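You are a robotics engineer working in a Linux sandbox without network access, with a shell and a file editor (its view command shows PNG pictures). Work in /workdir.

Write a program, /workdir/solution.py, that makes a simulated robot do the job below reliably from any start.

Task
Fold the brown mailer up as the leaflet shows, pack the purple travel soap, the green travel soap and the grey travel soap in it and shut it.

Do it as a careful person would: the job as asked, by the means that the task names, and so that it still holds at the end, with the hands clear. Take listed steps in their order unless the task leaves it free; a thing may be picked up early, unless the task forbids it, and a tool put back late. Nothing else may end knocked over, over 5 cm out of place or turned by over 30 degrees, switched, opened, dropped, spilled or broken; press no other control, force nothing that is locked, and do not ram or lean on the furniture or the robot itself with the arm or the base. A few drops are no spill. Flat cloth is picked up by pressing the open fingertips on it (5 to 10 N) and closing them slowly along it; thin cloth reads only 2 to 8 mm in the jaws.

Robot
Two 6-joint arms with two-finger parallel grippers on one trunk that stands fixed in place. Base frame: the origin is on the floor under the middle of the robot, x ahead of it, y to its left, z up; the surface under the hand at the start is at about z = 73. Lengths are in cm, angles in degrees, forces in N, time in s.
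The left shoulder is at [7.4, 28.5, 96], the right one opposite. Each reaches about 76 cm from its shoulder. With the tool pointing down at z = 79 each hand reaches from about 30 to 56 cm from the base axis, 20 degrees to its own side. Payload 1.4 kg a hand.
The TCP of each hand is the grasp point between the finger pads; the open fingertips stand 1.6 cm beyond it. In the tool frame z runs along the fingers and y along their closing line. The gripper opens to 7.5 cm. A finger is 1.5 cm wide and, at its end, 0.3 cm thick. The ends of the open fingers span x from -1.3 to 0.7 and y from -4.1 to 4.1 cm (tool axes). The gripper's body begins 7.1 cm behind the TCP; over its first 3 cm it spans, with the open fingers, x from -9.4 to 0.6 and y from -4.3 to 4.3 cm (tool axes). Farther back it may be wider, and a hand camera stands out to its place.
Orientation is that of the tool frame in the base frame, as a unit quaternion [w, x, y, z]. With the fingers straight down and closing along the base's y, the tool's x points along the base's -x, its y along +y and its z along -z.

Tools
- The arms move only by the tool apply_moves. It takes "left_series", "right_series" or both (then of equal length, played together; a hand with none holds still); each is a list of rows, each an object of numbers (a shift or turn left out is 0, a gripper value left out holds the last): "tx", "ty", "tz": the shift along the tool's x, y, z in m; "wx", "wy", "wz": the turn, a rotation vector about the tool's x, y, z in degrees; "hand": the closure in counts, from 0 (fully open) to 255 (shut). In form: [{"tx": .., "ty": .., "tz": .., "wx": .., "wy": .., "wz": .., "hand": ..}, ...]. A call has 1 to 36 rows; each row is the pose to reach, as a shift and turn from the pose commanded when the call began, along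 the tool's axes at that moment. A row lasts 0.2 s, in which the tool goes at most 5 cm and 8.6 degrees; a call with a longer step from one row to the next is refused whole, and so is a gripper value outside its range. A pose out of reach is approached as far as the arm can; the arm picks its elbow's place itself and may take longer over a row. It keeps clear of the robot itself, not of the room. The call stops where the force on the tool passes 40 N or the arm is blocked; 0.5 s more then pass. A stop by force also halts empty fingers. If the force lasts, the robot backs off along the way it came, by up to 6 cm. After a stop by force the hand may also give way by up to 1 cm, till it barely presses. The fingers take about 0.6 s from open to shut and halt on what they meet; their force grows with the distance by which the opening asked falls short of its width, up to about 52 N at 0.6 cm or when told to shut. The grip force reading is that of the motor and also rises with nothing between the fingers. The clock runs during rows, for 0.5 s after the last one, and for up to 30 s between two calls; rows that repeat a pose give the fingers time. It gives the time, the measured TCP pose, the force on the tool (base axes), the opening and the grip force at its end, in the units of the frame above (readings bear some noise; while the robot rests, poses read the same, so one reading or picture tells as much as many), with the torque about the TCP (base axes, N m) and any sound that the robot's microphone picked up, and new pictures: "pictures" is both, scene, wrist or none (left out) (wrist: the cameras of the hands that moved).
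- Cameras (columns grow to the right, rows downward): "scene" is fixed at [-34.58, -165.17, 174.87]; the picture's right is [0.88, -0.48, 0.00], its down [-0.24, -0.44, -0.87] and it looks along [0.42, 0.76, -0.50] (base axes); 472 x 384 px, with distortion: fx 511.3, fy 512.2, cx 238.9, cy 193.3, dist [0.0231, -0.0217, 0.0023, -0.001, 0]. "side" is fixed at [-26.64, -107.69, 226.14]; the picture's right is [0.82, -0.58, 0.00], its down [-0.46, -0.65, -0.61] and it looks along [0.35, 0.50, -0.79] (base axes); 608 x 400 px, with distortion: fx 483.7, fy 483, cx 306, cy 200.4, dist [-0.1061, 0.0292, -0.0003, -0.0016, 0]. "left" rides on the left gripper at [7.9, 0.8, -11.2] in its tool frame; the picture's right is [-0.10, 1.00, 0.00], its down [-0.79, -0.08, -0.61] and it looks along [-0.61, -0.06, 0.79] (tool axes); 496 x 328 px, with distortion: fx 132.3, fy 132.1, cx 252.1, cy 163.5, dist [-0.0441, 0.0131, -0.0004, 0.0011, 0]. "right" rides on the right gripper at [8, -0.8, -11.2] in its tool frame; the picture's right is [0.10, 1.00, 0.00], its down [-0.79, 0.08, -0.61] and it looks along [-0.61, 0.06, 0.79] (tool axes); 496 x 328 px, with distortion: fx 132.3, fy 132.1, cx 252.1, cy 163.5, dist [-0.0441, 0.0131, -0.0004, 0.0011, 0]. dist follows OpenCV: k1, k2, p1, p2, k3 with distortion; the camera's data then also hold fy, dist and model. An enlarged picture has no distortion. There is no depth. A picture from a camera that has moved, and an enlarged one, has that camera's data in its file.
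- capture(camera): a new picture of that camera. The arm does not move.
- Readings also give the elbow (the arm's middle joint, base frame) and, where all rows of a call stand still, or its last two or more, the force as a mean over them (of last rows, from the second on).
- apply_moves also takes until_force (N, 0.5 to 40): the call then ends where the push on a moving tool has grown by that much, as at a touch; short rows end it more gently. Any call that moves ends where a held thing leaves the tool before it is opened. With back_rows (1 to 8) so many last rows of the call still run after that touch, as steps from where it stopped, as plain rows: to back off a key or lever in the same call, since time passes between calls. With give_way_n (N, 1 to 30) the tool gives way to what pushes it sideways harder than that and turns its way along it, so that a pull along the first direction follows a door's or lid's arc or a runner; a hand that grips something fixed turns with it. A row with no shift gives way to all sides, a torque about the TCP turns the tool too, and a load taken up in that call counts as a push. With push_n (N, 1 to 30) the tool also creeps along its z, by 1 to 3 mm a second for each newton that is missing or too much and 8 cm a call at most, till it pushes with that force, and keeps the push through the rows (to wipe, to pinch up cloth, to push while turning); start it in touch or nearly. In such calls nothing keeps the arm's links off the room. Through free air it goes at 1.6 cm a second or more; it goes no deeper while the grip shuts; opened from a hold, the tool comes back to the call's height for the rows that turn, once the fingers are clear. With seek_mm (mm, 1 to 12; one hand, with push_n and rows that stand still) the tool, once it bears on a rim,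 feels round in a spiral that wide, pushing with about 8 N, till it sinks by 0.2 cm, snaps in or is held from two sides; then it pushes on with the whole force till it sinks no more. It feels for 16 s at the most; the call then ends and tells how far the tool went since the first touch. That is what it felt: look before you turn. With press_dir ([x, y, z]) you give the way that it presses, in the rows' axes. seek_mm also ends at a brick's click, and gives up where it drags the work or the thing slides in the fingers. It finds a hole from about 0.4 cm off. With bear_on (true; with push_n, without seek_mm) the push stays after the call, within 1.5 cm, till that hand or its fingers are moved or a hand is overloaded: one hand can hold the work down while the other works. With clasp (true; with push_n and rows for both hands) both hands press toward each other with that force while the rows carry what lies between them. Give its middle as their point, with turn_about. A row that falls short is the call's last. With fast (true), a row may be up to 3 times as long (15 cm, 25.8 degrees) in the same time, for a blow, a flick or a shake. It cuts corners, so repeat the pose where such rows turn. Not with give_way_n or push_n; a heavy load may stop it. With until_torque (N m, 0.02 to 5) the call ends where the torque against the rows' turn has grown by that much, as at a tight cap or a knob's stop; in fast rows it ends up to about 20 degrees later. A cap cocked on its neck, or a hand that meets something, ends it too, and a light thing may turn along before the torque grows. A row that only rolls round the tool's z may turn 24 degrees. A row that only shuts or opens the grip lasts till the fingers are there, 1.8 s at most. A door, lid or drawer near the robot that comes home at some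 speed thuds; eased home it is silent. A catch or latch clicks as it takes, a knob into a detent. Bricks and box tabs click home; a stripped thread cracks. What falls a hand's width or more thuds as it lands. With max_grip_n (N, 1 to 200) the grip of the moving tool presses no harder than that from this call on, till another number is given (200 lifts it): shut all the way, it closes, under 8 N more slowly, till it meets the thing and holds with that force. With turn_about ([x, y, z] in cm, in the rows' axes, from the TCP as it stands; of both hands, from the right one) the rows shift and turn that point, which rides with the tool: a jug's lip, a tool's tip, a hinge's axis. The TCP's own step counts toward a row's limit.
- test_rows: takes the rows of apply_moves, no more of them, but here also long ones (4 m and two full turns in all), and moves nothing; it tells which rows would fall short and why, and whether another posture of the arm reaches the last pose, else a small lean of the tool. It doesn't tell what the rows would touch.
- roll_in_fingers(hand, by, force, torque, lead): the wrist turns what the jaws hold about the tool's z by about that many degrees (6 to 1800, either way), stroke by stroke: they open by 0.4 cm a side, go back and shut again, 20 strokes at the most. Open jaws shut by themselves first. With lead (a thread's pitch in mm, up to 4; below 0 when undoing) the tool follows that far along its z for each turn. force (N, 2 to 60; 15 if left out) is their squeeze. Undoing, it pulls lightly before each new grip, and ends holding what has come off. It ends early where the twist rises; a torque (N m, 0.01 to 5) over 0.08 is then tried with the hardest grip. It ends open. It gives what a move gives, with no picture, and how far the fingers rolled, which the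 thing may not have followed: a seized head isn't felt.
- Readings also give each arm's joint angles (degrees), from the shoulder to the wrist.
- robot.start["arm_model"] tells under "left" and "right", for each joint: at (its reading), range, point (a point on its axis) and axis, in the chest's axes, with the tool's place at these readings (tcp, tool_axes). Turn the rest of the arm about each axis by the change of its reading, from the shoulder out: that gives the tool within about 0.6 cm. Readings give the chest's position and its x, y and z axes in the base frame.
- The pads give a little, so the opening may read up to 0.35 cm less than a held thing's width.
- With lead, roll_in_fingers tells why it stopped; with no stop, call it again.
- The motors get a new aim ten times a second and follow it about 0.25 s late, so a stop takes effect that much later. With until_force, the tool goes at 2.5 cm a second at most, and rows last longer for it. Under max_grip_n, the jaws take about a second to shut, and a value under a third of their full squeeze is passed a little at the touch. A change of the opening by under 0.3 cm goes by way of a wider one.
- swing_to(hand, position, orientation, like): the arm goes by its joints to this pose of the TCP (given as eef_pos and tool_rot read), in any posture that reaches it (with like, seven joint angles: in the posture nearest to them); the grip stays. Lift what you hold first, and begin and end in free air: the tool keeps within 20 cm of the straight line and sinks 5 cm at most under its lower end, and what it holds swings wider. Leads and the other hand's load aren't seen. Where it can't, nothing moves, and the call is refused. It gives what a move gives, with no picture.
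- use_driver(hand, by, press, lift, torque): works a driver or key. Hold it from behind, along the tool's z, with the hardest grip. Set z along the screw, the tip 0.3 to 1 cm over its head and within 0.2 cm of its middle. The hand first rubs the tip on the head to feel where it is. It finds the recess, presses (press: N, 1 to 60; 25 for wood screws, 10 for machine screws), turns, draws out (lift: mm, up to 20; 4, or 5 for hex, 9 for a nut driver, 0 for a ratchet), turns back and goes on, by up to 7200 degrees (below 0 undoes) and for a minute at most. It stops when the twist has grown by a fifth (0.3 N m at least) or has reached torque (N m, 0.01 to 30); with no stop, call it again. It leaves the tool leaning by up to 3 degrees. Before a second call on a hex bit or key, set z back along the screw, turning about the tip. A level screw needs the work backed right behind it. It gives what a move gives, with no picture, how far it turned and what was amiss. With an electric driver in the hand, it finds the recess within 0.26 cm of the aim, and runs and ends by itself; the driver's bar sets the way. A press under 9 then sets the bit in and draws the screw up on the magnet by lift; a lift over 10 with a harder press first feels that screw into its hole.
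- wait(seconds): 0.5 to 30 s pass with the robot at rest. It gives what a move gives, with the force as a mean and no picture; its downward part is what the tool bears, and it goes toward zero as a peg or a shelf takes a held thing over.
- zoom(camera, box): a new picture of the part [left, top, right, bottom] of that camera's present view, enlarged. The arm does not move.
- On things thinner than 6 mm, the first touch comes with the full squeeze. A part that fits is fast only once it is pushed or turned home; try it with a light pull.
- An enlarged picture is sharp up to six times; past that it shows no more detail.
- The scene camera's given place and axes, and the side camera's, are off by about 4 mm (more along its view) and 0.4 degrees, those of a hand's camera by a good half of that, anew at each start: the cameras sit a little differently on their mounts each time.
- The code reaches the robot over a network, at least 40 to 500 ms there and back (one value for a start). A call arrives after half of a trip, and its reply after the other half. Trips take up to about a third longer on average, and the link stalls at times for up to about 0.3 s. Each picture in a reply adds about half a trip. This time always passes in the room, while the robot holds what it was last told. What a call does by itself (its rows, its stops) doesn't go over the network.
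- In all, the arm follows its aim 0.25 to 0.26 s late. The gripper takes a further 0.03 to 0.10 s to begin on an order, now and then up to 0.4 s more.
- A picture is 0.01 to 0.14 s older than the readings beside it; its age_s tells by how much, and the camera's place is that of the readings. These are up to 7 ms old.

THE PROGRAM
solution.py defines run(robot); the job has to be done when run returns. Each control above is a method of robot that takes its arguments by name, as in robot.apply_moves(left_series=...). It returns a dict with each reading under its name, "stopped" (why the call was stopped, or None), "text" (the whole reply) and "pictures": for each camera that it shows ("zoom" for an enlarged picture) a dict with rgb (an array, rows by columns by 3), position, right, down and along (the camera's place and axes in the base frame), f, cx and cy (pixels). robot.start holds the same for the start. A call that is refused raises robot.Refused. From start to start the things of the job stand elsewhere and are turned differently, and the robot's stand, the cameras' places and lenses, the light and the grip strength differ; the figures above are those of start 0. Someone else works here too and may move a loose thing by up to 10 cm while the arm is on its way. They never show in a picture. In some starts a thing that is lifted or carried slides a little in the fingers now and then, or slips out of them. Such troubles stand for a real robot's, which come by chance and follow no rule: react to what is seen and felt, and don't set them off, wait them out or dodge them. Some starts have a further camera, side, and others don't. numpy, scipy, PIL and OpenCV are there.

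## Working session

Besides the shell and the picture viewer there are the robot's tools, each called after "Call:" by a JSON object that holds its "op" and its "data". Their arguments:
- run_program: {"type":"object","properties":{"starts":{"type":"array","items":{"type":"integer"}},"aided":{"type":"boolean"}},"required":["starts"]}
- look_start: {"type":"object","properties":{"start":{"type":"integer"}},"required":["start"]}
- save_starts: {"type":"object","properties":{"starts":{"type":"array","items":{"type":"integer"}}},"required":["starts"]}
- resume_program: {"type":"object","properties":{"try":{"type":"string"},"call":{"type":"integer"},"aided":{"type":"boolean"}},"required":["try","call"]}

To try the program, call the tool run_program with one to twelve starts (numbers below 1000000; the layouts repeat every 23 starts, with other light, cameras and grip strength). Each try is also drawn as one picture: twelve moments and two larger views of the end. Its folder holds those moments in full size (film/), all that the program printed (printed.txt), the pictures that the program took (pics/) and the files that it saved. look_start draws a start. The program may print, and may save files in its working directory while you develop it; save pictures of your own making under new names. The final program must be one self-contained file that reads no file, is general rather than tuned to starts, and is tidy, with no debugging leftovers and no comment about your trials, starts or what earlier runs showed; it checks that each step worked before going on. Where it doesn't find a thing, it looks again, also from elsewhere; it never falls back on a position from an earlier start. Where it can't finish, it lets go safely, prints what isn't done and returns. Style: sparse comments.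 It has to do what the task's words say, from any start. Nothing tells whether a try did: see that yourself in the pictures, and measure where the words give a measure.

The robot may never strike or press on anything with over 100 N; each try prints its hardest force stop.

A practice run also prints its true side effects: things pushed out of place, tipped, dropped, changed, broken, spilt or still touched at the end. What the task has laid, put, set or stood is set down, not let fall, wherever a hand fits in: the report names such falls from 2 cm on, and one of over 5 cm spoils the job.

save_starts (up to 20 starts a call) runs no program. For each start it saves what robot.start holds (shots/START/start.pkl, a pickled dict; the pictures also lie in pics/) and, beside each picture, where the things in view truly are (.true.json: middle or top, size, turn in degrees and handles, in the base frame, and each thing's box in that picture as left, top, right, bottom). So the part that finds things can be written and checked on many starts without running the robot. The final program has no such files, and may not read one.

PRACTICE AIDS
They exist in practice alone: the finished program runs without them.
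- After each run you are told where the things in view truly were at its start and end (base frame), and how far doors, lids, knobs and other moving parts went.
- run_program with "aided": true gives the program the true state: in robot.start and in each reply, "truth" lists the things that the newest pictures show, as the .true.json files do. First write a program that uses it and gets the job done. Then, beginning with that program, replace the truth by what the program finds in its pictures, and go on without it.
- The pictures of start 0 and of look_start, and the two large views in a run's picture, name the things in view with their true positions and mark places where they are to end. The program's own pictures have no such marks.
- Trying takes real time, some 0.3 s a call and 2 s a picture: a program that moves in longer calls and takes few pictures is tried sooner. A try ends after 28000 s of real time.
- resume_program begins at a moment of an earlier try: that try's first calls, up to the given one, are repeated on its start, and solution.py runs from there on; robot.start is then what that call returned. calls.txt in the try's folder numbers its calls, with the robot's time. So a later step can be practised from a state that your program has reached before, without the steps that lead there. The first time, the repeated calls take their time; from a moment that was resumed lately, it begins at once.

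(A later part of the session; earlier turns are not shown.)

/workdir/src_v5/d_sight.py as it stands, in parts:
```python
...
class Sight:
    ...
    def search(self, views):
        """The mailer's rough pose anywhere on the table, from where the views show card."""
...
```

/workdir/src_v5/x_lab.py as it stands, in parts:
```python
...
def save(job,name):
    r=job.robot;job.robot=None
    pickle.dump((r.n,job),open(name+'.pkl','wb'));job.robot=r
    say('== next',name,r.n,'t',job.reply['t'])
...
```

Call:
{"op": "run_program", "data": {"starts": [191,192,193,194,195,196,197,198,199,200,201]}}

```text
start 191: the program ran to its end; ended at 1091 s after 581 calls; force stops 0; side effects: none; picture: runs/138_start191/film.png
truly, at the start (base frame, cm): brown mailer middle [36.1, 13.6, 73.1], turned -116.0 degrees; travel soap middle [38.6, 44.9, 73.9], turned 48.0 degrees; brown mailer inside top [36.5, 13.5, 73.3], turned -116.0 degrees; travel soap middle [60.2, 44.7, 73.9], turned -12.0 degrees; travel soap middle [41.9, -21.0, 73.9], turned -179.0 degrees; brown mailer right wall top middle [28.4, -2.6, 73.1], turned to 0.0 degrees (shut 90.0, open 0.0); brown mailer right inner wall middle [26.7, -6.1, 73.1], turned to 0.0 degrees (shut 90.0, open 0.0); brown mailer right outer wall middle [30.1, 1.0, 73.1], turned to -0.0 degrees (shut 90.0, open 0.0); brown mailer right front ear middle [22.7, 6.3, 73.1], turned to -0.0 degrees (shut 90.0, open 0.0); brown mailer right back ear middle [38.8, -1.4, 73.1], turned to 0.0 degrees (shut 90.0, open 0.0); brown mailer front wall middle [28.0, 17.5, 73.1], turned to -0.0 degrees (shut 90.0, open 0.0); brown mailer right lid wing middle [47.1, -4.8, 73.1], turned to 0.0 degrees (shut 90.0, open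 0.0); brown mailer back wall middle [44.3, 9.7, 73.1], turned to -0.0 degrees (shut 90.0, open 0.0); brown mailer left front ear middle [33.4, 28.7, 73.1], turned to -0.0 degrees (shut 90.0, open 0.0); brown mailer left outer wall middle [42.2, 26.3, 73.1], turned to -0.0 degrees (shut 90.0, open 0.0); brown mailer lid middle [52.3, 5.9, 73.1], turned to -0.0 degrees (shut 90.0, open 0.0)
truly, at the end (base frame, cm): brown mailer middle [40.6, 0.7, 73.1], turned -92.0 degrees; travel soap middle [40.9, 0.7, 74.2], turned -88.0 degrees; brown mailer inside top [41.0, 0.7, 73.3], turned -92.0 degrees; travel soap middle [40.8, 0.3, 76.0], turned -89.0 degrees; travel soap middle [40.7, 0.7, 77.8], turned -88.0 degrees; brown mailer left wall top middle [41.0, 10.7, 80.4], turned to 90.7 degrees (shut 90.0, open 0.0); brown mailer left front ear middle [37.9, 10.8, 76.7], turned to 89.5 degrees (shut 90.0, open 0.0); brown mailer left outer wall middle [41.0, 11.0, 76.8], turned to 89.6 degrees (shut 90.0, open 0.0); brown mailer right wall top middle [40.3, -9.3, 80.4], turned to 91.1 degrees (shut 90.0, open 0.0); brown mailer left lid wing middle [41.2, 9.9, 77.5], turned to 89.2 degrees (shut 90.0, open 0.0); brown mailer left inner wall middle [41.0, 10.3, 76.9], turned to 88.8 degrees (shut 90.0, open 0.0); brown mailer left back ear middle [43.9, 10.6, 76.6], turned to 89.5 degrees (shut 90.0, open 0.0); brown mailer right front ear middle [37.3, -9.2, 76.7], turned to 89.5 degrees (shut 90.0, open 0.0); brown mailer right outer wall middle [40.3, -9.7, 76.8], turned to 89.6 degrees (shut 90.0, open 0.0); brown mailer right inner wall middle [40.3, -9.0, 76.8], turned to 88.4 degrees (shut 90.0, open 0.0); brown mailer right lid wing middle [40.6, -8.4, 77.5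], turned to 93.6 degrees (shut 90.0, open 0.0)
truly, parts that move: brown mailer right wall top turns from 90 (shut) to 0 (open) degrees: 0 at the start, 0 to 99.4 on the way, 91.1 at the end; brown mailer right inner wall turns from 90 (shut) to 0 (open) degrees: 0 at the start, 0 to 109.9 on the way, 88.4 at the end; brown mailer right outer wall turns from 90 (shut) to 0 (open) degrees: -0 at the start, -0 to 90.3 on the way, 89.6 at the end; brown mailer right front ear turns from 90 (shut) to 0 (open) degrees: -0 at the start, -18.8 to 150.4 on the way, 89.5 at the end; brown mailer right back ear turns from 90 (shut) to 0 (open) degrees: 0 at the start, -3.7 to 138.8 on the way, 89.5 at the end; brown mailer front wall turns from 90 (shut) to 0 (open) degrees: -0 at the start, -0 to 143.5 on the way, 89.2 at the end; brown mailer right lid wing turns from 90 (shut) to 0 (open) degrees: 0 at the start, 0 to 170.6 on the way, 93.6 at the end; brown mailer back wall turns from 90 (shut) to 0 (open) degrees: -0 at the start, -0.6 to 136.6 on the way, 90.9 at the end
The mailer is folded, packed and shut.

start 192: the program ran to its end; ended at 852 s after 490 calls; force stops 0; side effects: none; picture: runs/138_start192/film.png
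truly, at the start (base frame, cm): brown mailer middle [39.2, 22.5, 73.1], turned 149.0 degrees; travel soap middle [34.0, 54.7, 73.9], turned 35.0 degrees; brown mailer inside top [39.0, 22.2, 73.3], turned 149.0 degrees; travel soap middle [61.8, 48.5, 73.9], turned 179.0 degrees; travel soap middle [52.6, -21.4, 73.9], turned -73.0 degrees; brown mailer tuck flap middle [25.7, -0.3, 73.1], turned to -0.0 degrees (shut 90.0, open 0.0); brown mailer lid middle [30.0, 7.1, 73.1], turned to -0.0 degrees (shut 90.0, open 0.0); brown mailer right front ear middle [33.1, 36.5, 73.1], turned to -0.0 degrees (shut 90.0, open 0.0); brown mailer right lid wing middle [19.8, 13.2, 73.1], turned to 0.0 degrees (shut 90.0, open 0.0); brown mailer back wall middle [34.6, 14.7, 73.1], turned to -0.0 degrees (shut 90.0, open 0.0); brown mailer left lid wing middle [40.3, 1.0, 73.1], turned to 0.0 degrees (shut 90.0, open 0.0); brown mailer right outer wall middle [27.2, 29.7, 73.1], turned to -0.0 degrees (shut 90.0, open 0.0); brown mailer right wall top middle [23.7, 31.7, 73.1], turned to -0.0 degrees (shut 90.0, open 0.0); brown mailer front wall middle [43.8, 30.3, 73.1], turned to -0.0 degrees (shut 90.0, open 0.0); brown mailer right inner wall middle [20.4, 33.7, 73.1], turned to -0.0 degrees (shut 90.0, open 0.0); brown mailer right back ear middle [24.0, 21.2, 73.1], turned to 0.0 degrees (shut 90.0, open 0.0)
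truly, at the end (base frame, cm): brown mailer middle [39.6, 0.4, 73.1], turned -93.0 degrees; travel soap middle [39.9, 0.1, 74.2], turned -93.0 degrees; brown mailer inside top [40.0, 0.4, 73.3], turned -93.0 degrees; travel soap middle [39.9, -0.1, 76.0], turned 86.0 degrees; travel soap middle [40.5, 0.6, 77.8], turned 85.0 degrees; brown mailer left wall top middle [40.1, 10.4, 80.4], turned to 90.5 degrees (shut 90.0, open 0.0); brown mailer right wall top middle [39.2, -9.6, 80.4], turned to 92.7 degrees (shut 90.0, open 0.0); brown mailer left front ear middle [37.1, 10.5, 76.7], turned to 89.5 degrees (shut 90.0, open 0.0); brown mailer left outer wall middle [40.1, 10.7, 76.8], turned to 89.6 degrees (shut 90.0, open 0.0); brown mailer left lid wing middle [40.3, 9.6, 77.5], turned to 89.2 degrees (shut 90.0, open 0.0); brown mailer left inner wall middle [40.1, 10.0, 76.9], turned to 88.9 degrees (shut 90.0, open 0.0); brown mailer right front ear middle [36.1, -9.5, 76.7], turned to 89.5 degrees (shut 90.0, open 0.0); brown mailer right outer wall middle [39.2, -10.0, 76.8], turned to 89.6 degrees (shut 90.0, open 0.0); brown mailer right inner wall middle [39.2, -9.2, 76.8], turned to 86.8 degrees (shut 90.0, open 0.0); brown mailer right lid wing middle [39.5, -8.8, 77.5], turned to 90.6 degrees (shut 90.0, open 0.0); brown mailer left back ear middle [43.1, 10.2, 76.6], turned to 89.5 degrees (shut 90.0, open 0.0)
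truly, parts that move: brown mailer tuck flap turns from 90 (shut) to 0 (open) degrees: -0 at the start, -4.9 to 127.7 on the way, 87.8 at the end; brown mailer lid turns from 90 (shut) to 0 (open) degrees: -0 at the start, -27.8 to 91.8 on the way, 91.8 at the end; brown mailer right front ear turns from 90 (shut) to 0 (open) degrees: -0 at the start, -24.1 to 154 on the way, 89.5 at the end; brown mailer right lid wing turns from 90 (shut) to 0 (open) degrees: 0 at the start, 0 to 169.9 on the way, 90.6 at the end; brown mailer back wall turns from 90 (shut) to 0 (open) degrees: -0 at the start, -0.5 to 142.8 on the way, 90.7 at the end; brown mailer left lid wing turns from 90 (shut) to 0 (open) degrees: 0 at the start, -1.8 to 169 on the way, 89.2 at the end; brown mailer right outer wall turns from 90 (shut) to 0 (open) degrees: -0 at the start, -0 to 90.3 on the way, 89.6 at the end; brown mailer right wall top turns from 90 (shut) to 0 (open) degrees: -0 at the start, -0.1 to 99.4 on the way, 92.7 at the end
The mailer is folded, packed and shut.

start 193: the program ran to its end; ended at 1120 s after 510 calls; force stops 0; side effects: none; picture: runs/138_start193/film.png
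truly, at the start (base frame, cm): brown mailer middle [40.8, -7.6, 73.1], turned -79.0 degrees; travel soap middle [39.0, 35.2, 73.9], turned 40.0 degrees; brown mailer inside top [41.2, -7.5, 73.3], turned -79.0 degrees; travel soap middle [69.3, 23.9, 73.9], turned 89.0 degrees; travel soap middle [38.2, -40.2, 73.9], turned -176.0 degrees; brown mailer right front ear middle [34.5, -21.5, 73.1], turned to -0.0 degrees (shut 90.0, open 0.0); brown mailer left inner wall middle [36.6, 13.9, 73.1], turned to 0.0 degrees (shut 90.0, open 0.0); brown mailer left wall top middle [37.3, 10.1, 73.1], turned to 0.0 degrees (shut 90.0, open 0.0); brown mailer front wall middle [32.0, -9.3, 73.1], turned to -0.0 degrees (shut 90.0, open 0.0); brown mailer right outer wall middle [43.6, -21.3, 73.1], turned to -0.0 degrees (shut 90.0, open 0.0); brown mailer right wall top middle [44.4, -25.2, 73.1], turned to 0.0 degrees (shut 90.0, open 0.0); brown mailer left outer wall middle [38.1, 6.2, 73.1], turned to -0.0 degrees (shut 90.0, open 0.0); brown mailer right inner wall middle [45.1, -29.1, 73.1], turned to 0.0 degrees (shut 90.0, open 0.0); brown mailer left front ear middle [29.7, 2.9, 73.1], turned to -0.0 degrees (shut 90.0, open 0.0); brown mailer left back ear middle [47.2, 6.3, 73.1], turned to 0.0 degrees (shut 90.0, open 0.0); brown mailer right back ear middle [52.0, -18.0, 73.1], turned to 0.0 degrees (shut 90.0, open 0.0)
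truly, at the end (base frame, cm): brown mailer middle [39.9, 0.2, 73.1], turned -93.0 degrees; travel soap middle [40.4, 0.1, 74.2], turned -93.0 degrees; brown mailer inside top [40.3, 0.2, 73.3], turned -93.0 degrees; travel soap middle [40.6, 0.5, 76.0], turned 88.0 degrees; travel soap middle [40.4, 0.7, 77.8], turned -93.0 degrees; brown mailer left wall top middle [40.4, 10.2, 80.5], turned to 89.2 degrees (shut 90.0, open 0.0); brown mailer left front ear middle [37.4, 10.4, 76.7], turned to 89.5 degrees (shut 90.0, open 0.0); brown mailer right wall top middle [39.4, -9.8, 80.5], turned to 90.2 degrees (shut 90.0, open 0.0); brown mailer left outer wall middle [40.4, 10.5, 76.8], turned to 89.6 degrees (shut 90.0, open 0.0); brown mailer left inner wall middle [40.4, 9.8, 76.9], turned to 90.2 degrees (shut 90.0, open 0.0); brown mailer left lid wing middle [40.6, 9.4, 77.5], turned to 89.2 degrees (shut 90.0, open 0.0); brown mailer right front ear middle [36.3, -9.6, 76.7], turned to 89.5 degrees (shut 90.0, open 0.0); brown mailer left back ear middle [43.3, 10.0, 76.6], turned to 89.5 degrees (shut 90.0, open 0.0); brown mailer right outer wall middle [39.3, -10.1, 76.8], turned to 89.6 degrees (shut 90.0, open 0.0); brown mailer right inner wall middle [39.4, -9.4, 76.9], turned to 89.3 degrees (shut 90.0, open 0.0); brown mailer right lid wing middle [39.7, -9.0, 77.5], turned to 90.6 degrees (shut 90.0, open 0.0)
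truly, parts that move: brown mailer right front ear turns from 90 (shut) to 0 (open) degrees: -0 at the start, -21.8 to 148.6 on the way, 89.5 at the end; brown mailer left inner wall turns from 90 (shut) to 0 (open) degrees: 0 at the start, -0.1 to 112.8 on the way, 90.2 at the end; brown mailer left wall top turns from 90 (shut) to 0 (open) degrees: 0 at the start, 0 to 91.2 on the way, 89.2 at the end; brown mailer front wall turns from 90 (shut) to 0 (open) degrees: -0 at the start, -0 to 144.5 on the way, 89.2 at the end; brown mailer right outer wall turns from 90 (shut) to 0 (open) degrees: -0 at the start, -0 to 90.3 on the way, 89.6 at the end; brown mailer right wall top turns from 90 (shut) to 0 (open) degrees: 0 at the start, -0.2 to 92.4 on the way, 90.2 at the end; brown mailer left outer wall turns from 90 (shut) to 0 (open) degrees: -0 at the start, -0 to 90.3 on the way, 89.6 at the end; brown mailer right inner wall turns from 90 (shut) to 0 (open) degrees: 0 at the start, -0.1 to 110.6 on the way, 89.3 at the end
The mailer is folded, packed and shut.

start 194: the program ran to its end; ended at 881 s after 505 calls; force stops 0; side effects: none; picture: runs/138_start194/film.png
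truly, at the start (base frame, cm): brown mailer middle [42.0, 1.1, 73.1], turned -69.0 degrees; travel soap middle [35.5, 47.1, 73.9], turned 136.0 degrees; brown mailer inside top [42.3, 1.2, 73.3], turned -69.0 degrees; travel soap middle [58.5, 30.3, 73.9], turned -112.0 degrees; travel soap middle [62.6, -20.3, 73.9], turned 94.0 degrees; brown mailer left inner wall middle [34.0, 21.5, 73.1], turned to 0.0 degrees (shut 90.0, open 0.0); brown mailer left wall top middle [35.5, 17.8, 73.1], turned to 0.0 degrees (shut 90.0, open 0.0); brown mailer left outer wall middle [36.9, 14.1, 73.1], turned to -0.0 degrees (shut 90.0, open 0.0); brown mailer left back ear middle [45.8, 15.8, 73.1], turned to 0.0 degrees (shut 90.0, open 0.0); brown mailer left lid wing middle [54.3, 18.6, 73.1], turned to 0.0 degrees (shut 90.0, open 0.0); brown mailer left front ear middle [29.2, 9.4, 73.1], turned to -0.0 degrees (shut 90.0, open 0.0); brown mailer back wall middle [50.4, 4.3, 73.1], turned to -0.0 degrees (shut 90.0, open 0.0); brown mailer lid middle [58.7, 7.5, 73.1], turned to -0.0 degrees (shut 90.0, open 0.0); brown mailer front wall middle [33.5, -2.2, 73.1], turned to -0.0 degrees (shut 90.0, open 0.0); brown mailer right inner wall middle [49.9, -19.4, 73.1], turned to 0.0 degrees (shut 90.0, open 0.0); brown mailer tuck flap middle [66.6, 10.6, 73.1], turned to -0.0 degrees (shut 90.0, open 0.0)
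truly, at the end (base frame, cm): brown mailer middle [39.4, 0.1, 73.1], turned -93.0 degrees; travel soap middle [39.7, -0.1, 74.2], turned 87.0 degrees; brown mailer inside top [39.8, 0.1, 73.3], turned -93.0 degrees; travel soap middle [39.7, -0.3, 76.0], turned 85.0 degrees; travel soap middle [39.9, 0.5, 77.8], turned 87.0 degrees; brown mailer left wall top middle [40.0, 10.2, 80.5], turned to 90.2 degrees (shut 90.0, open 0.0); brown mailer right wall top middle [38.8, -9.9, 80.4], turned to 92.4 degrees (shut 90.0, open 0.0); brown mailer left front ear middle [37.0, 10.3, 76.7], turned to 89.5 degrees (shut 90.0, open 0.0); brown mailer left outer wall middle [40.0, 10.5, 76.8], turned to 89.6 degrees (shut 90.0, open 0.0); brown mailer left lid wing middle [40.2, 9.4, 77.5], turned to 89.2 degrees (shut 90.0, open 0.0); brown mailer left inner wall middle [40.0, 9.8, 76.9], turned to 89.3 degrees (shut 90.0, open 0.0); brown mailer right front ear middle [35.8, -9.7, 76.7], turned to 89.5 degrees (shut 90.0, open 0.0); brown mailer right outer wall middle [38.8, -10.2, 76.8], turned to 89.6 degrees (shut 90.0, open 0.0); brown mailer left back ear middle [42.9, 10.0, 76.6], turned to 89.5 degrees (shut 90.0, open 0.0); brown mailer right lid wing middle [39.1, -9.1, 77.5], turned to 89.3 degrees (shut 90.0, open 0.0); brown mailer right inner wall middle [38.8, -9.5, 76.8], turned to 87.1 degrees (shut 90.0, open 0.0)
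truly, parts that move: brown mailer left inner wall turns from 90 (shut) to 0 (open) degrees: 0 at the start, -0.1 to 111.5 on the way, 89.3 at the end; brown mailer left wall top turns from 90 (shut) to 0 (open) degrees: 0 at the start, 0 to 91.8 on the way, 90.2 at the end; brown mailer left outer wall turns from 90 (shut) to 0 (open) degrees: -0 at the start, -0 to 90.4 on the way, 89.6 at the end; brown mailer left back ear turns from 90 (shut) to 0 (open) degrees: 0 at the start, -12 to 157.1 on the way, 89.5 at the end; brown mailer left lid wing turns from 90 (shut) to 0 (open) degrees: 0 at the start, -0.5 to 168.5 on the way, 89.2 at the end; brown mailer left front ear turns from 90 (shut) to 0 (open) degrees: -0 at the start, -23.5 to 156 on the way, 89.5 at the end; brown mailer back wall turns from 90 (shut) to 0 (open) degrees: -0 at the start, -0.6 to 140.9 on the way, 91 at the end; brown mailer lid turns from 90 (shut) to 0 (open) degrees: -0 at the start, -29.8 to 91.6 on the way, 91.6 at the end
The mailer is folded, packed and shut.

start 195: the program ran to its end; ended at 1006 s after 549 calls; force stops 0; side effects: none; picture: runs/138_start195/film.png
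truly, at the start (base frame, cm): brown mailer middle [36.6, -4.9, 73.1], turned -99.0 degrees; travel soap middle [27.0, 36.7, 73.9], turned -132.0 degrees; brown mailer inside top [37.0, -5.0, 73.3], turned -99.0 degrees; travel soap middle [49.3, 22.5, 73.9], turned -133.0 degrees; travel soap middle [40.0, -33.5, 73.9], turned -127.0 degrees; brown mailer left wall top middle [39.4, 12.8, 73.1], turned to 0.0 degrees (shut 90.0, open 0.0); brown mailer left inner wall middle [40.0, 16.7, 73.1], turned to 0.0 degrees (shut 90.0, open 0.0); brown mailer left outer wall middle [38.8, 8.9, 73.1], turned to -0.0 degrees (shut 90.0, open 0.0); brown mailer left front ear middle [29.7, 8.7, 73.1], turned to -0.0 degrees (shut 90.0, open 0.0); brown mailer right front ear middle [25.9, -15.8, 73.1], turned to -0.0 degrees (shut 90.0, open 0.0); brown mailer right outer wall middle [34.5, -18.8, 73.1], turned to -0.0 degrees (shut 90.0, open 0.0); brown mailer left back ear middle [47.3, 5.9, 73.1], turned to 0.0 degrees (shut 90.0, open 0.0); brown mailer right wall top middle [33.9, -22.7, 73.1], turned to 0.0 degrees (shut 90.0, open 0.0); brown mailer front wall middle [27.7, -3.6, 73.1], turned to -0.0 degrees (shut 90.0, open 0.0); brown mailer right inner wall middle [33.3, -26.6, 73.1], turned to 0.0 degrees (shut 90.0, open 0.0); brown mailer right back ear middle [43.5, -18.6, 73.1], turned to 0.0 degrees (shut 90.0, open 0.0)
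truly, at the end (base frame, cm): brown mailer middle [40.5, 1.2, 73.1], turned -92.0 degrees; travel soap middle [40.5, 0.8, 74.2], turned 88.0 degrees; brown mailer inside top [40.9, 1.2, 73.3], turned -92.0 degrees; travel soap middle [40.9, 0.9, 76.0], turned 88.0 degrees; travel soap middle [41.2, 1.2, 77.8], turned -92.0 degrees; brown mailer left wall top middle [40.8, 11.2, 80.4], turned to 90.5 degrees (shut 90.0, open 0.0); brown mailer right wall top middle [40.2, -8.8, 80.4], turned to 92.8 degrees (shut 90.0, open 0.0); brown mailer left front ear middle [37.8, 11.3, 76.7], turned to 89.5 degrees (shut 90.0, open 0.0); brown mailer left outer wall middle [40.8, 11.6, 76.8], turned to 89.6 degrees (shut 90.0, open 0.0); brown mailer left lid wing middle [41.0, 10.4, 77.5], turned to 89.2 degrees (shut 90.0, open 0.0); brown mailer left inner wall middle [40.8, 10.8, 76.9], turned to 89.0 degrees (shut 90.0, open 0.0); brown mailer right front ear middle [37.2, -8.7, 76.7], turned to 89.5 degrees (shut 90.0, open 0.0); brown mailer right outer wall middle [40.2, -9.1, 76.8], turned to 89.6 degrees (shut 90.0, open 0.0); brown mailer left back ear middle [43.7, 11.1, 76.6], turned to 89.5 degrees (shut 90.0, open 0.0); brown mailer right inner wall middle [40.3, -8.4, 76.8], turned to 86.7 degrees (shut 90.0, open 0.0); brown mailer right lid wing middle [40.5, -7.9, 77.5], turned to 91.1 degrees (shut 90.0, open 0.0)
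truly, parts that move: brown mailer left wall top turns from 90 (shut) to 0 (open) degrees: 0 at the start, 0 to 91.9 on the way, 90.5 at the end; brown mailer left inner wall turns from 90 (shut) to 0 (open) degrees: 0 at the start, -0.1 to 111.7 on the way, 89 at the end; brown mailer left outer wall turns from 90 (shut) to 0 (open) degrees: -0 at the start, -0 to 90.3 on the way, 89.6 at the end; brown mailer left front ear turns from 90 (shut) to 0 (open) degrees: -0 at the start, -14.7 to 159.2 on the way, 89.5 at the end; brown mailer right front ear turns from 90 (shut) to 0 (open) degrees: -0 at the start, -14.7 to 151.9 on the way, 89.5 at the end; brown mailer right outer wall turns from 90 (shut) to 0 (open) degrees: -0 at the start, -0 to 90.3 on the way, 89.6 at the end; brown mailer left back ear turns from 90 (shut) to 0 (open) degrees: 0 at the start, -9.9 to 145.4 on the way, 89.5 at the end; brown mailer right wall top turns from 90 (shut) to 0 (open) degrees: 0 at the start, 0 to 99.4 on the way, 92.8 at the end
The mailer is folded, packed and shut.

start 196: the program ran to its end; ended at 882 s after 484 calls; force stops 0; side effects: none; picture: runs/138_start196/film.png
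truly, at the start (base frame, cm): brown mailer middle [31.4, -3.3, 73.1], turned -85.0 degrees; travel soap middle [35.5, 29.4, 73.9], turned -77.0 degrees; brown mailer inside top [31.8, -3.3, 73.3], turned -85.0 degrees; travel soap middle [56.3, 36.0, 73.9], turned -108.0 degrees; travel soap middle [31.0, -41.8, 73.9], turned 31.0 degrees; brown mailer right outer wall middle [32.6, -17.3, 73.1], turned to -0.0 degrees (shut 90.0, open 0.0); brown mailer right back ear middle [41.3, -14.9, 73.1], turned to 0.0 degrees (shut 90.0, open 0.0); brown mailer left inner wall middle [29.6, 18.5, 73.1], turned to 0.0 degrees (shut 90.0, open 0.0); brown mailer right wall top middle [32.9, -21.2, 73.1], turned to 0.0 degrees (shut 90.0, open 0.0); brown mailer left wall top middle [29.9, 14.6, 73.1], turned to 0.0 degrees (shut 90.0, open 0.0); brown mailer right inner wall middle [33.3, -25.1, 73.1], turned to 0.0 degrees (shut 90.0, open 0.0); brown mailer left outer wall middle [30.2, 10.6, 73.1], turned to -0.0 degrees (shut 90.0, open 0.0); brown mailer left back ear middle [39.2, 9.8, 73.1], turned to 0.0 degrees (shut 90.0, open 0.0); brown mailer right front ear middle [23.6, -16.4, 73.1], turned to -0.0 degrees (shut 90.0, open 0.0); brown mailer back wall middle [40.4, -2.5, 73.1], turned to -0.0 degrees (shut 90.0, open 0.0); brown mailer right lid wing middle [50.2, -13.7, 73.1], turned to 0.0 degrees (shut 90.0, open 0.0)
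truly, at the end (base frame, cm): brown mailer middle [40.6, 0.6, 73.1], turned -91.0 degrees; travel soap middle [41.1, 0.2, 74.2], turned 89.0 degrees; brown mailer inside top [41.0, 0.6, 73.3], turned -91.0 degrees; travel soap middle [40.9, 0.1, 76.0], turned 89.0 degrees; travel soap middle [40.7, 0.9, 77.8], turned 89.0 degrees; brown mailer left wall top middle [40.9, 10.6, 80.4], turned to 91.1 degrees (shut 90.0, open 0.0); brown mailer right wall top middle [40.4, -9.4, 80.4], turned to 93.2 degrees (shut 90.0, open 0.0); brown mailer left front ear middle [37.8, 10.7, 76.7], turned to 89.5 degrees (shut 90.0, open 0.0); brown mailer left outer wall middle [40.9, 10.9, 76.8], turned to 89.6 degrees (shut 90.0, open 0.0); brown mailer left lid wing middle [41.1, 9.8, 77.5], turned to 89.2 degrees (shut 90.0, open 0.0); brown mailer left inner wall middle [40.9, 10.2, 76.8], turned to 88.3 degrees (shut 90.0, open 0.0); brown mailer right front ear middle [37.4, -9.3, 76.7], turned to 89.5 degrees (shut 90.0, open 0.0); brown mailer right outer wall middle [40.4, -9.8, 76.8], turned to 89.6 degrees (shut 90.0, open 0.0); brown mailer left back ear middle [43.8, 10.5, 76.6], turned to 89.5 degrees (shut 90.0, open 0.0); brown mailer right inner wall middle [40.4, -9.0, 76.8], turned to 86.2 degrees (shut 90.0, open 0.0); brown mailer right lid wing middle [40.7, -8.6, 77.5], turned to 90.7 degrees (shut 90.0, open 0.0)
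truly, parts that move: brown mailer right outer wall turns from 90 (shut) to 0 (open) degrees: -0 at the start, -0 to 90.6 on the way, 89.6 at the end; brown mailer right back ear turns from 90 (shut) to 0 (open) degrees: 0 at the start, -13 to 143.5 on the way, 89.5 at the end; brown mailer left inner wall turns from 90 (shut) to 0 (open) degrees: 0 at the start, -0.1 to 108.7 on the way, 88.3 at the end; brown mailer right wall top turns from 90 (shut) to 0 (open) degrees: 0 at the start, -0.1 to 99.4 on the way, 93.2 at the end; brown mailer left wall top turns from 90 (shut) to 0 (open) degrees: 0 at the start, 0 to 92.6 on the way, 91.1 at the end; brown mailer right inner wall turns from 90 (shut) to 0 (open) degrees: 0 at the start, 0 to 107.7 on the way, 86.2 at the end; brown mailer left outer wall turns from 90 (shut) to 0 (open) degrees: -0 at the start, -0 to 90.5 on the way, 89.6 at the end; brown mailer left back ear turns from 90 (shut) to 0 (open) degrees: 0 at the start, -13 to 155.1 on the way, 89.5 at the end
The mailer is folded, packed and shut.

start 197: the program ran to its end; ended at 1009 s after 505 calls; force stops 0; side effects: none; picture: runs/138_start197/film.png
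truly, at the start (base frame, cm): brown mailer middle [43.6, -9.1, 73.1], turned -125.0 degrees; travel soap middle [34.0, 43.9, 73.9], turned 54.0 degrees; brown mailer inside top [44.0, -9.3, 73.3], turned -125.0 degrees; travel soap middle [55.8, 27.7, 73.9], turned 133.0 degrees; travel soap middle [32.0, -37.5, 73.9], turned -107.0 degrees; brown mailer left front ear middle [43.5, 6.1, 73.2], turned to 0.0 degrees (shut 90.0, open 0.0); brown mailer right inner wall middle [31.0, -27.0, 73.1], turned to 0.0 degrees (shut 90.0, open 0.0); brown mailer front wall middle [36.3, -3.9, 73.1], turned to -0.0 degrees (shut 90.0, open 0.0); brown mailer right wall top middle [33.3, -23.8, 73.1], turned to 0.0 degrees (shut 90.0, open 0.0); brown mailer right lid wing middle [51.4, -29.1, 73.1], turned to 0.0 degrees (shut 90.0, open 0.0); brown mailer right back ear middle [43.8, -24.4, 73.1], turned to 0.0 degrees (shut 90.0, open 0.0); brown mailer left outer wall middle [51.7, 2.3, 73.2], turned to 0.0 degrees (shut 90.0, open 0.0); brown mailer left wall top middle [54.0, 5.6, 73.2], turned to 0.0 degrees (shut 90.0, open 0.0); brown mailer right outer wall middle [35.6, -20.6, 73.1], turned to 0.0 degrees (shut 90.0, open 0.0); brown mailer left inner wall middle [56.2, 8.8, 73.2], turned to 0.0 degrees (shut 90.0, open 0.0); brown mailer right front ear middle [29.2, -14.1, 73.2], turned to 0.0 degrees (shut 90.0, open 0.0)
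truly, at the end (base frame, cm): brown mailer middle [40.5, 0.7, 73.1], turned -91.0 degrees; travel soap middle [40.7, 0.5, 74.2], turned -91.0 degrees; brown mailer inside top [40.9, 0.7, 73.3], turned -91.0 degrees; travel soap middle [40.6, 0.2, 76.0], turned 89.0 degrees; travel soap middle [40.6, 0.3, 77.8], turned 89.0 degrees; brown mailer left wall top middle [40.7, 10.7, 80.4], turned to 90.9 degrees (shut 90.0, open 0.0); brown mailer right wall top middle [40.3, -9.3, 80.4], turned to 91.2 degrees (shut 90.0, open 0.0); brown mailer left front ear middle [37.7, 10.8, 76.7], turned to 89.5 degrees (shut 90.0, open 0.0); brown mailer left outer wall middle [40.8, 11.1, 76.8], turned to 89.6 degrees (shut 90.0, open 0.0); brown mailer right front ear middle [37.3, -9.2, 76.7], turned to 89.5 degrees (shut 90.0, open 0.0); brown mailer right outer wall middle [40.3, -9.6, 76.8], turned to 89.6 degrees (shut 90.0, open 0.0); brown mailer left lid wing middle [40.9, 9.9, 77.5], turned to 89.2 degrees (shut 90.0, open 0.0); brown mailer left inner wall middle [40.7, 10.4, 76.8], turned to 88.6 degrees (shut 90.0, open 0.0); brown mailer right inner wall middle [40.3, -8.9, 76.8], turned to 88.2 degrees (shut 90.0, open 0.0); brown mailer right lid wing middle [40.5, -8.4, 77.5], turned to 92.3 degrees (shut 90.0, open 0.0); brown mailer left back ear middle [43.7, 10.7, 76.6], turned to 89.5 degrees (shut 90.0, open 0.0)
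truly, parts that move: brown mailer left front ear turns from 90 (shut) to 0 (open) degrees: 0 at the start, -12.5 to 161.8 on the way, 89.5 at the end; brown mailer right inner wall turns from 90 (shut) to 0 (open) degrees: 0 at the start, 0 to 109.8 on the way, 88.2 at the end; brown mailer front wall turns from 90 (shut) to 0 (open) degrees: -0 at the start, -0 to 141.2 on the way, 89.2 at the end; brown mailer right wall top turns from 90 (shut) to 0 (open) degrees: 0 at the start, 0 to 99.3 on the way, 91.2 at the end; brown mailer right lid wing turns from 90 (shut) to 0 (open) degrees: 0 at the start, 0 to 170.3 on the way, 92.3 at the end; brown mailer right back ear turns from 90 (shut) to 0 (open) degrees: 0 at the start, -12.6 to 147.6 on the way, 89.5 at the end; brown mailer left outer wall turns from 90 (shut) to 0 (open) degrees: 0 at the start, 0 to 90.3 on the way, 89.6 at the end; brown mailer left wall top turns from 90 (shut) to 0 (open) degrees: 0 at the start, 0 to 92.5 on the way, 90.9 at the end
The mailer is folded, packed and shut.

start 198: the program ran to its end; ended at 975 s after 529 calls; force stops 0; side effects: none; picture: runs/138_start198/film.png
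truly, at the start (base frame, cm): brown mailer middle [46.9, -2.9, 73.1], turned -85.0 degrees; travel soap middle [42.4, 25.9, 73.9], turned 11.0 degrees; brown mailer inside top [47.3, -2.8, 73.3], turned -85.0 degrees; travel soap middle [54.5, 37.3, 73.9], turned 102.0 degrees; travel soap middle [49.8, -45.8, 73.9], turned -98.0 degrees; brown mailer left front ear middle [36.9, 8.7, 73.1], turned to -0.0 degrees (shut 90.0, open 0.0); brown mailer right front ear middle [39.1, -16.0, 73.1], turned to -0.0 degrees (shut 90.0, open 0.0); brown mailer left inner wall middle [44.9, 18.9, 73.1], turned to 0.0 degrees (shut 90.0, open 0.0); brown mailer left wall top middle [45.2, 15.0, 73.1], turned to 0.0 degrees (shut 90.0, open 0.0); brown mailer front wall middle [37.9, -3.7, 73.1], turned to -0.0 degrees (shut 90.0, open 0.0); brown mailer left outer wall middle [45.6, 11.1, 73.1], turned to -0.0 degrees (shut 90.0, open 0.0); brown mailer right outer wall middle [48.1, -16.8, 73.1], turned to -0.0 degrees (shut 90.0, open 0.0); brown mailer right wall top middle [48.5, -20.8, 73.1], turned to 0.0 degrees (shut 90.0, open 0.0); brown mailer left back ear middle [54.6, 10.3, 73.1], turned to 0.0 degrees (shut 90.0, open 0.0); brown mailer right inner wall middle [48.8, -24.7, 73.1], turned to 0.0 degrees (shut 90.0, open 0.0); brown mailer right back ear middle [56.8, -14.4, 73.1], turned to 0.0 degrees (shut 90.0, open 0.0)
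truly, at the end (base frame, cm): brown mailer middle [40.0, 0.6, 73.1], turned -94.0 degrees; travel soap middle [40.4, 0.3, 76.0], turned -94.0 degrees; brown mailer inside top [40.4, 0.6, 73.3], turned -94.0 degrees; travel soap middle [40.4, 0.3, 74.2], turned -94.0 degrees; travel soap middle [40.4, 0.6, 77.8], turned 87.0 degrees; brown mailer left wall top middle [40.7, 10.6, 80.4], turned to 91.0 degrees (shut 90.0, open 0.0); brown mailer right wall top middle [39.4, -9.4, 80.4], turned to 92.0 degrees (shut 90.0, open 0.0); brown mailer left front ear middle [37.7, 10.8, 76.7], turned to 89.5 degrees (shut 90.0, open 0.0); brown mailer left outer wall middle [40.7, 10.9, 76.8], turned to 89.6 degrees (shut 90.0, open 0.0); brown mailer left lid wing middle [40.9, 9.8, 77.5], turned to 89.2 degrees (shut 90.0, open 0.0); brown mailer left inner wall middle [40.7, 10.2, 76.8], turned to 88.5 degrees (shut 90.0, open 0.0); brown mailer right front ear middle [36.3, -9.2, 76.7], turned to 89.5 degrees (shut 90.0, open 0.0); brown mailer right outer wall middle [39.3, -9.7, 76.8], turned to 89.6 degrees (shut 90.0, open 0.0); brown mailer right inner wall middle [39.4, -9.0, 76.8], turned to 87.4 degrees (shut 90.0, open 0.0); brown mailer left back ear middle [43.6, 10.4, 76.6], turned to 89.5 degrees (shut 90.0, open 0.0); brown mailer right lid wing middle [39.7, -8.5, 77.5], turned to 92.8 degrees (shut 90.0, open 0.0)
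truly, parts that move: brown mailer left front ear turns from 90 (shut) to 0 (open) degrees: -0 at the start, -22.3 to 159.4 on the way, 89.5 at the end; brown mailer right front ear turns from 90 (shut) to 0 (open) degrees: -0 at the start, -22.3 to 155.2 on the way, 89.5 at the end; brown mailer left inner wall turns from 90 (shut) to 0 (open) degrees: 0 at the start, -0.1 to 112.3 on the way, 88.5 at the end; brown mailer left wall top turns from 90 (shut) to 0 (open) degrees: 0 at the start, 0 to 92.6 on the way, 91 at the end; brown mailer front wall turns from 90 (shut) to 0 (open) degrees: -0 at the start, -0 to 144.7 on the way, 89.2 at the end; brown mailer left outer wall turns from 90 (shut) to 0 (open) degrees: -0 at the start, -0 to 90.4 on the way, 89.6 at the end; brown mailer right outer wall turns from 90 (shut) to 0 (open) degrees: -0 at the start, -0 to 90.3 on the way, 89.6 at the end; brown mailer right wall top turns from 90 (shut) to 0 (open) degrees: 0 at the start, -0.1 to 99.5 on the way, 92 at the end
The mailer is folded, packed and shut.

start 199: the program ran to its end; ended at 1060 s after 613 calls; force stops 0; side effects: none; picture: runs/138_start199/film.png
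truly, at the start (base frame, cm): brown mailer middle [46.5, 14.8, 73.1], turned -125.0 degrees; travel soap middle [34.0, 35.4, 73.9], turned 109.0 degrees; brown mailer inside top [46.8, 14.5, 73.3], turned -125.0 degrees; travel soap middle [52.8, 43.6, 73.9], turned 165.0 degrees; travel soap middle [57.6, -22.9, 73.9], turned -29.0 degrees; brown mailer right inner wall middle [33.8, -3.1, 73.1], turned to 0.0 degrees (shut 90.0, open 0.0); brown mailer right wall top middle [36.1, 0.1, 73.1], turned to 0.0 degrees (shut 90.0, open 0.0); brown mailer front wall middle [39.1, 20.0, 73.1], turned to -0.0 degrees (shut 90.0, open 0.0); brown mailer right outer wall middle [38.4, 3.3, 73.1], turned to -0.0 degrees (shut 90.0, open 0.0); brown mailer right front ear middle [32.0, 9.8, 73.1], turned to -0.0 degrees (shut 90.0, open 0.0); brown mailer left front ear middle [46.3, 30.0, 73.1], turned to -0.0 degrees (shut 90.0, open 0.0); brown mailer right back ear middle [46.6, -0.5, 73.1], turned to 0.0 degrees (shut 90.0, open 0.0); brown mailer left outer wall middle [54.5, 26.2, 73.1], turned to -0.0 degrees (shut 90.0, open 0.0); brown mailer right lid wing middle [54.2, -5.3, 73.1], turned to 0.0 degrees (shut 90.0, open 0.0); brown mailer left wall top middle [56.8, 29.5, 73.1], turned to 0.0 degrees (shut 90.0, open 0.0); brown mailer back wall middle [53.9, 9.5, 73.1], turned to -0.0 degrees (shut 90.0, open 0.0)
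truly, at the end (base frame, cm): brown mailer middle [39.9, 0.7, 73.1], turned -93.0 degrees; travel soap middle [40.3, 0.6, 74.2], turned -93.0 degrees; brown mailer inside top [40.3, 0.7, 73.3], turned -93.0 degrees; travel soap middle [40.3, 0.2, 76.0], turned 89.0 degrees; travel soap middle [39.9, 1.1, 77.8], turned 87.0 degrees; brown mailer left wall top middle [40.4, 10.8, 80.5], turned to 87.9 degrees (shut 90.0, open 0.0); brown mailer right wall top middle [39.4, -9.3, 80.5], turned to 89.2 degrees (shut 90.0, open 0.0); brown mailer left front ear middle [37.3, 10.9, 76.7], turned to 89.5 degrees (shut 90.0, open 0.0); brown mailer left outer wall middle [40.4, 11.1, 76.8], turned to 89.6 degrees (shut 90.0, open 0.0); brown mailer left inner wall middle [40.4, 10.4, 76.9], turned to 91.5 degrees (shut 90.0, open 0.0); brown mailer left lid wing middle [40.6, 10.0, 77.5], turned to 89.2 degrees (shut 90.0, open 0.0); brown mailer right front ear middle [36.4, -9.1, 76.7], turned to 89.5 degrees (shut 90.0, open 0.0); brown mailer right outer wall middle [39.4, -9.6, 76.8], turned to 89.6 degrees (shut 90.0, open 0.0); brown mailer left back ear middle [43.3, 10.6, 76.6], turned to 89.5 degrees (shut 90.0, open 0.0); brown mailer right lid wing middle [39.7, -8.5, 77.5], turned to 89.2 degrees (shut 90.0, open 0.0); brown mailer right inner wall middle [39.4, -8.9, 76.9], turned to 90.2 degrees (shut 90.0, open 0.0)
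truly, parts that move: brown mailer right inner wall turns from 90 (shut) to 0 (open) degrees: 0 at the start, -0.1 to 109.9 on the way, 90.2 at the end; brown mailer right wall top turns from 90 (shut) to 0 (open) degrees: 0 at the start, -0.1 to 90.8 on the way, 89.2 at the end; brown mailer front wall turns from 90 (shut) to 0 (open) degrees: -0 at the start, -0 to 143.8 on the way, 89.2 at the end; brown mailer right outer wall turns from 90 (shut) to 0 (open) degrees: -0 at the start, -0 to 90.4 on the way, 89.6 at the end; brown mailer right front ear turns from 90 (shut) to 0 (open) degrees: -0 at the start, -19.7 to 162.5 on the way, 89.5 at the end; brown mailer left front ear turns from 90 (shut) to 0 (open) degrees: -0 at the start, -19.7 to 158 on the way, 89.5 at the end; brown mailer right back ear turns from 90 (shut) to 0 (open) degrees: 0 at the start, -9.6 to 146.4 on the way, 89.5 at the end; brown mailer left outer wall turns from 90 (shut) to 0 (open) degrees: -0 at the start, -0 to 90.3 on the way, 89.6 at the end
The mailer is folded, packed and shut.

start 200: the program ran to its end; ended at 991 s after 484 calls; force stops 0; side effects: none; picture: runs/138_start200/film.png
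truly, at the start (base frame, cm): brown mailer middle [28.3, -3.9, 73.1], turned -77.0 degrees; travel soap middle [41.2, 24.3, 73.9], turned -98.0 degrees; brown mailer inside top [28.7, -3.8, 73.3], turned -77.0 degrees; travel soap middle [50.9, 33.5, 73.9], turned -101.0 degrees; travel soap middle [34.3, -48.4, 73.9], turned -105.0 degrees; brown mailer right outer wall middle [31.5, -17.6, 73.1], turned to -0.0 degrees (shut 90.0, open 0.0); brown mailer right back ear middle [39.8, -13.9, 73.1], turned to 0.0 degrees (shut 90.0, open 0.0); brown mailer right wall top middle [32.4, -21.4, 73.1], turned to 0.0 degrees (shut 90.0, open 0.0); brown mailer left lid wing middle [42.9, 11.8, 73.1], turned to 0.0 degrees (shut 90.0, open 0.0); brown mailer right inner wall middle [33.3, -25.3, 73.1], turned to 0.0 degrees (shut 90.0, open 0.0); brown mailer left back ear middle [34.1, 10.2, 73.1], turned to 0.0 degrees (shut 90.0, open 0.0); brown mailer right front ear middle [22.5, -18.1, 73.1], turned to -0.0 degrees (shut 90.0, open 0.0); brown mailer right lid wing middle [48.4, -11.4, 73.1], turned to 0.0 degrees (shut 90.0, open 0.0); brown mailer back wall middle [37.1, -1.8, 73.1], turned to -0.0 degrees (shut 90.0, open 0.0); brown mailer left inner wall middle [23.2, 17.4, 73.1], turned to 0.0 degrees (shut 90.0, open 0.0); brown mailer left wall top middle [24.1, 13.6, 73.1], turned to 0.0 degrees (shut 90.0, open 0.0)
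truly, at the end (base frame, cm): brown mailer middle [39.2, -0.2, 73.1], turned -92.0 degrees; travel soap middle [39.7, -0.7, 74.2], turned 89.0 degrees; brown mailer inside top [39.6, -0.2, 73.3], turned -92.0 degrees; travel soap middle [39.6, -0.7, 76.0], turned 89.0 degrees; travel soap middle [39.4, -0.4, 77.8], turned 89.0 degrees; brown mailer left wall top middle [39.5, 9.8, 80.4], turned to 91.3 degrees (shut 90.0, open 0.0); brown mailer right wall top middle [38.8, -10.2, 80.4], turned to 91.4 degrees (shut 90.0, open 0.0); brown mailer left front ear middle [36.5, 9.9, 76.7], turned to 89.5 degrees (shut 90.0, open 0.0); brown mailer left outer wall middle [39.5, 10.1, 76.8], turned to 89.6 degrees (shut 90.0, open 0.0); brown mailer left inner wall middle [39.5, 9.4, 76.8], turned to 88.1 degrees (shut 90.0, open 0.0); brown mailer left lid wing middle [39.7, 8.9, 77.5], turned to 90.6 degrees (shut 90.0, open 0.0); brown mailer right front ear middle [35.8, -10.1, 76.7], turned to 89.5 degrees (shut 90.0, open 0.0); brown mailer right outer wall middle [38.8, -10.6, 76.8], turned to 89.6 degrees (shut 90.0, open 0.0); brown mailer left back ear middle [42.5, 9.7, 76.6], turned to 89.5 degrees (shut 90.0, open 0.0); brown mailer right inner wall middle [38.9, -9.9, 76.8], turned to 88.1 degrees (shut 90.0, open 0.0); brown mailer right lid wing middle [39.1, -9.3, 77.5], turned to 92.3 degrees (shut 90.0, open 0.0)
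truly, parts that move: brown mailer right outer wall turns from 90 (shut) to 0 (open) degrees: -0 at the start, -0 to 90.3 on the way, 89.6 at the end; brown mailer right back ear turns from 90 (shut) to 0 (open) degrees: 0 at the start, -14.8 to 147.2 on the way, 89.5 at the end; brown mailer right wall top turns from 90 (shut) to 0 (open) degrees: 0 at the start, 0 to 99.2 on the way, 91.4 at the end; brown mailer left lid wing turns from 90 (shut) to 0 (open) degrees: 0 at the start, 0 to 167.7 on the way, 90.6 at the end; brown mailer right inner wall turns from 90 (shut) to 0 (open) degrees: 0 at the start, 0 to 109.9 on the way, 88.1 at the end; brown mailer left back ear turns from 90 (shut) to 0 (open) degrees: 0 at the start, -14.8 to 150.9 on the way, 89.5 at the end; brown mailer right front ear turns from 90 (shut) to 0 (open) degrees: -0 at the start, -19.4 to 165.8 on the way, 89.5 at the end; brown mailer right lid wing turns from 90 (shut) to 0 (open) degrees: 0 at the start, 0 to 170.5 on the way, 92.3 at the end
The mailer is folded, packed and shut.

start 201: the program ran to its end; ended at 886 s after 502 calls; force stops 0; side effects: none; picture: runs/138_start201/film.png
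truly, at the start (base frame, cm): brown mailer middle [47.9, 0.3, 73.1], turned -143.0 degrees; travel soap middle [33.1, 22.8, 73.9], turned 75.0 degrees; brown mailer inside top [48.2, 0.0, 73.3], turned -143.0 degrees; travel soap middle [54.8, 52.7, 73.9], turned 72.0 degrees; travel soap middle [31.3, -34.9, 73.9], turned -179.0 degrees; brown mailer front wall middle [42.5, 7.5, 73.1], turned to -0.0 degrees (shut 90.0, open 0.0); brown mailer left front ear middle [52.5, 14.9, 73.1], turned to -0.0 degrees (shut 90.0, open 0.0); brown mailer right inner wall middle [30.4, -12.8, 73.1], turned to 0.0 degrees (shut 90.0, open 0.0); brown mailer right wall top middle [33.6, -10.5, 73.1], turned to 0.0 degrees (shut 90.0, open 0.0); brown mailer right front ear middle [32.7, 0.0, 73.1], turned to -0.0 degrees (shut 90.0, open 0.0); brown mailer right outer wall middle [36.8, -8.1, 73.1], turned to -0.0 degrees (shut 90.0, open 0.0); brown mailer right back ear middle [43.4, -14.2, 73.1], turned to 0.0 degrees (shut 90.0, open 0.0); brown mailer left outer wall middle [59.1, 8.7, 73.1], turned to -0.0 degrees (shut 90.0, open 0.0); brown mailer left wall top middle [62.3, 11.1, 73.1], turned to 0.0 degrees (shut 90.0, open 0.0); brown mailer left inner wall middle [65.5, 13.5, 73.1], turned to 0.0 degrees (shut 90.0, open 0.0); brown mailer right lid wing middle [49.2, -21.1, 73.1], turned to 0.0 degrees (shut 90.0, open 0.0)
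truly, at the end (base frame, cm): brown mailer middle [39.7, 0.4, 73.1], turned -93.0 degrees; travel soap middle [40.0, -0.1, 74.2], turned -93.0 degrees; brown mailer inside top [40.1, 0.4, 73.3], turned -93.0 degrees; travel soap middle [39.9, -0.1, 76.0], turned -93.0 degrees; travel soap middle [40.0, 0.7, 77.8], turned -91.0 degrees; brown mailer left wall top middle [40.2, 10.4, 80.5], turned to 88.0 degrees (shut 90.0, open 0.0); brown mailer right wall top middle [39.2, -9.6, 80.5], turned to 88.8 degrees (shut 90.0, open 0.0); brown mailer left front ear middle [37.2, 10.5, 76.7], turned to 89.5 degrees (shut 90.0, open 0.0); brown mailer left outer wall middle [40.2, 10.7, 76.8], turned to 89.6 degrees (shut 90.0, open 0.0); brown mailer left lid wing middle [40.4, 9.6, 77.6], turned to 89.5 degrees (shut 90.0, open 0.0); brown mailer left inner wall middle [40.2, 10.0, 76.9], turned to 91.4 degrees (shut 90.0, open 0.0); brown mailer right front ear middle [36.2, -9.5, 76.7], turned to 89.5 degrees (shut 90.0, open 0.0); brown mailer right outer wall middle [39.2, -10.0, 76.8], turned to 89.6 degrees (shut 90.0, open 0.0); brown mailer left back ear middle [43.2, 10.2, 76.6], turned to 89.5 degrees (shut 90.0, open 0.0); brown mailer right lid wing middle [39.4, -8.8, 77.6], turned to 90.0 degrees (shut 90.0, open 0.0); brown mailer right inner wall middle [39.2, -9.3, 76.9], turned to 90.6 degrees (shut 90.0, open 0.0)
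truly, parts that move: brown mailer front wall turns from 90 (shut) to 0 (open) degrees: -0 at the start, -0 to 141.8 on the way, 89.2 at the end; brown mailer left front ear turns from 90 (shut) to 0 (open) degrees: -0 at the start, -13.7 to 156.6 on the way, 89.5 at the end; brown mailer right inner wall turns from 90 (shut) to 0 (open) degrees: 0 at the start, -0.3 to 105.1 on the way, 90.6 at the end; brown mailer right wall top turns from 90 (shut) to 0 (open) degrees: 0 at the start, 0 to 90.6 on the way, 88.8 at the end; brown mailer right front ear turns from 90 (shut) to 0 (open) degrees: -0 at the start, -13.7 to 160.8 on the way, 89.5 at the end; brown mailer right outer wall turns from 90 (shut) to 0 (open) degrees: -0 at the start, -0 to 90.4 on the way, 89.6 at the end; brown mailer right back ear turns from 90 (shut) to 0 (open) degrees: 0 at the start, -7.8 to 142.7 on the way, 89.5 at the end; brown mailer left outer wall turns from 90 (shut) to 0 (open) degrees: -0 at the start, -0.4 to 90.3 on the way, 89.6 at the end
The mailer is folded, packed and shut.
```

```bash
cd /workdir; for s in 191 192 193 194 195 196 197 198 199 200 201; do echo "$s: $(cat runs/138_start$s/printed.txt | tr '\n' '|')"; done; ls runs/138_start201/pics | tail -8; grep -lE "thud|left the tool" runs/13[78]_start*/calls.txt; python3 - <<'E'
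import glob, re
from PIL import Image, ImageDraw
dirs = sorted(glob.glob('runs/13[78]_start*'))
W, H = 300, 208
sheet = Image.new('RGB', (5*W, 5*H))
for i, d in enumerate(dirs):
    fs = sorted(glob.glob(d + '/pics/*.png'), key=lambda f: int(re.search(r'/(\d+)_', f[len(d):])[1]))
    im = Image.open(fs[-2]).convert('RGB').resize((W, H))
    ImageDraw.Draw(im).text((4, 4), d[-3:], fill='yellow')
    sheet.paste(im, (i % 5 * W, i // 5 * H))
sheet.save('ends_v5.png')
E
```

```text
191: The mailer is folded, packed and shut.|
192: The mailer is folded, packed and shut.|
193: The mailer is folded, packed and shut.|
194: The mailer is folded, packed and shut.|
195: The mailer is folded, packed and shut.|
196: The mailer is folded, packed and shut.|
197: The mailer is folded, packed and shut.|
198: The mailer is folded, packed and shut.|
199: The mailer is folded, packed and shut.|
200: The mailer is folded, packed and shut.|
201: The mailer is folded, packed and shut.|
539_zoom.json
539_zoom.png
551_zoom.json
551_zoom.png
552_zoom.json
552_zoom.png
553_zoom.json
553_zoom.png
```

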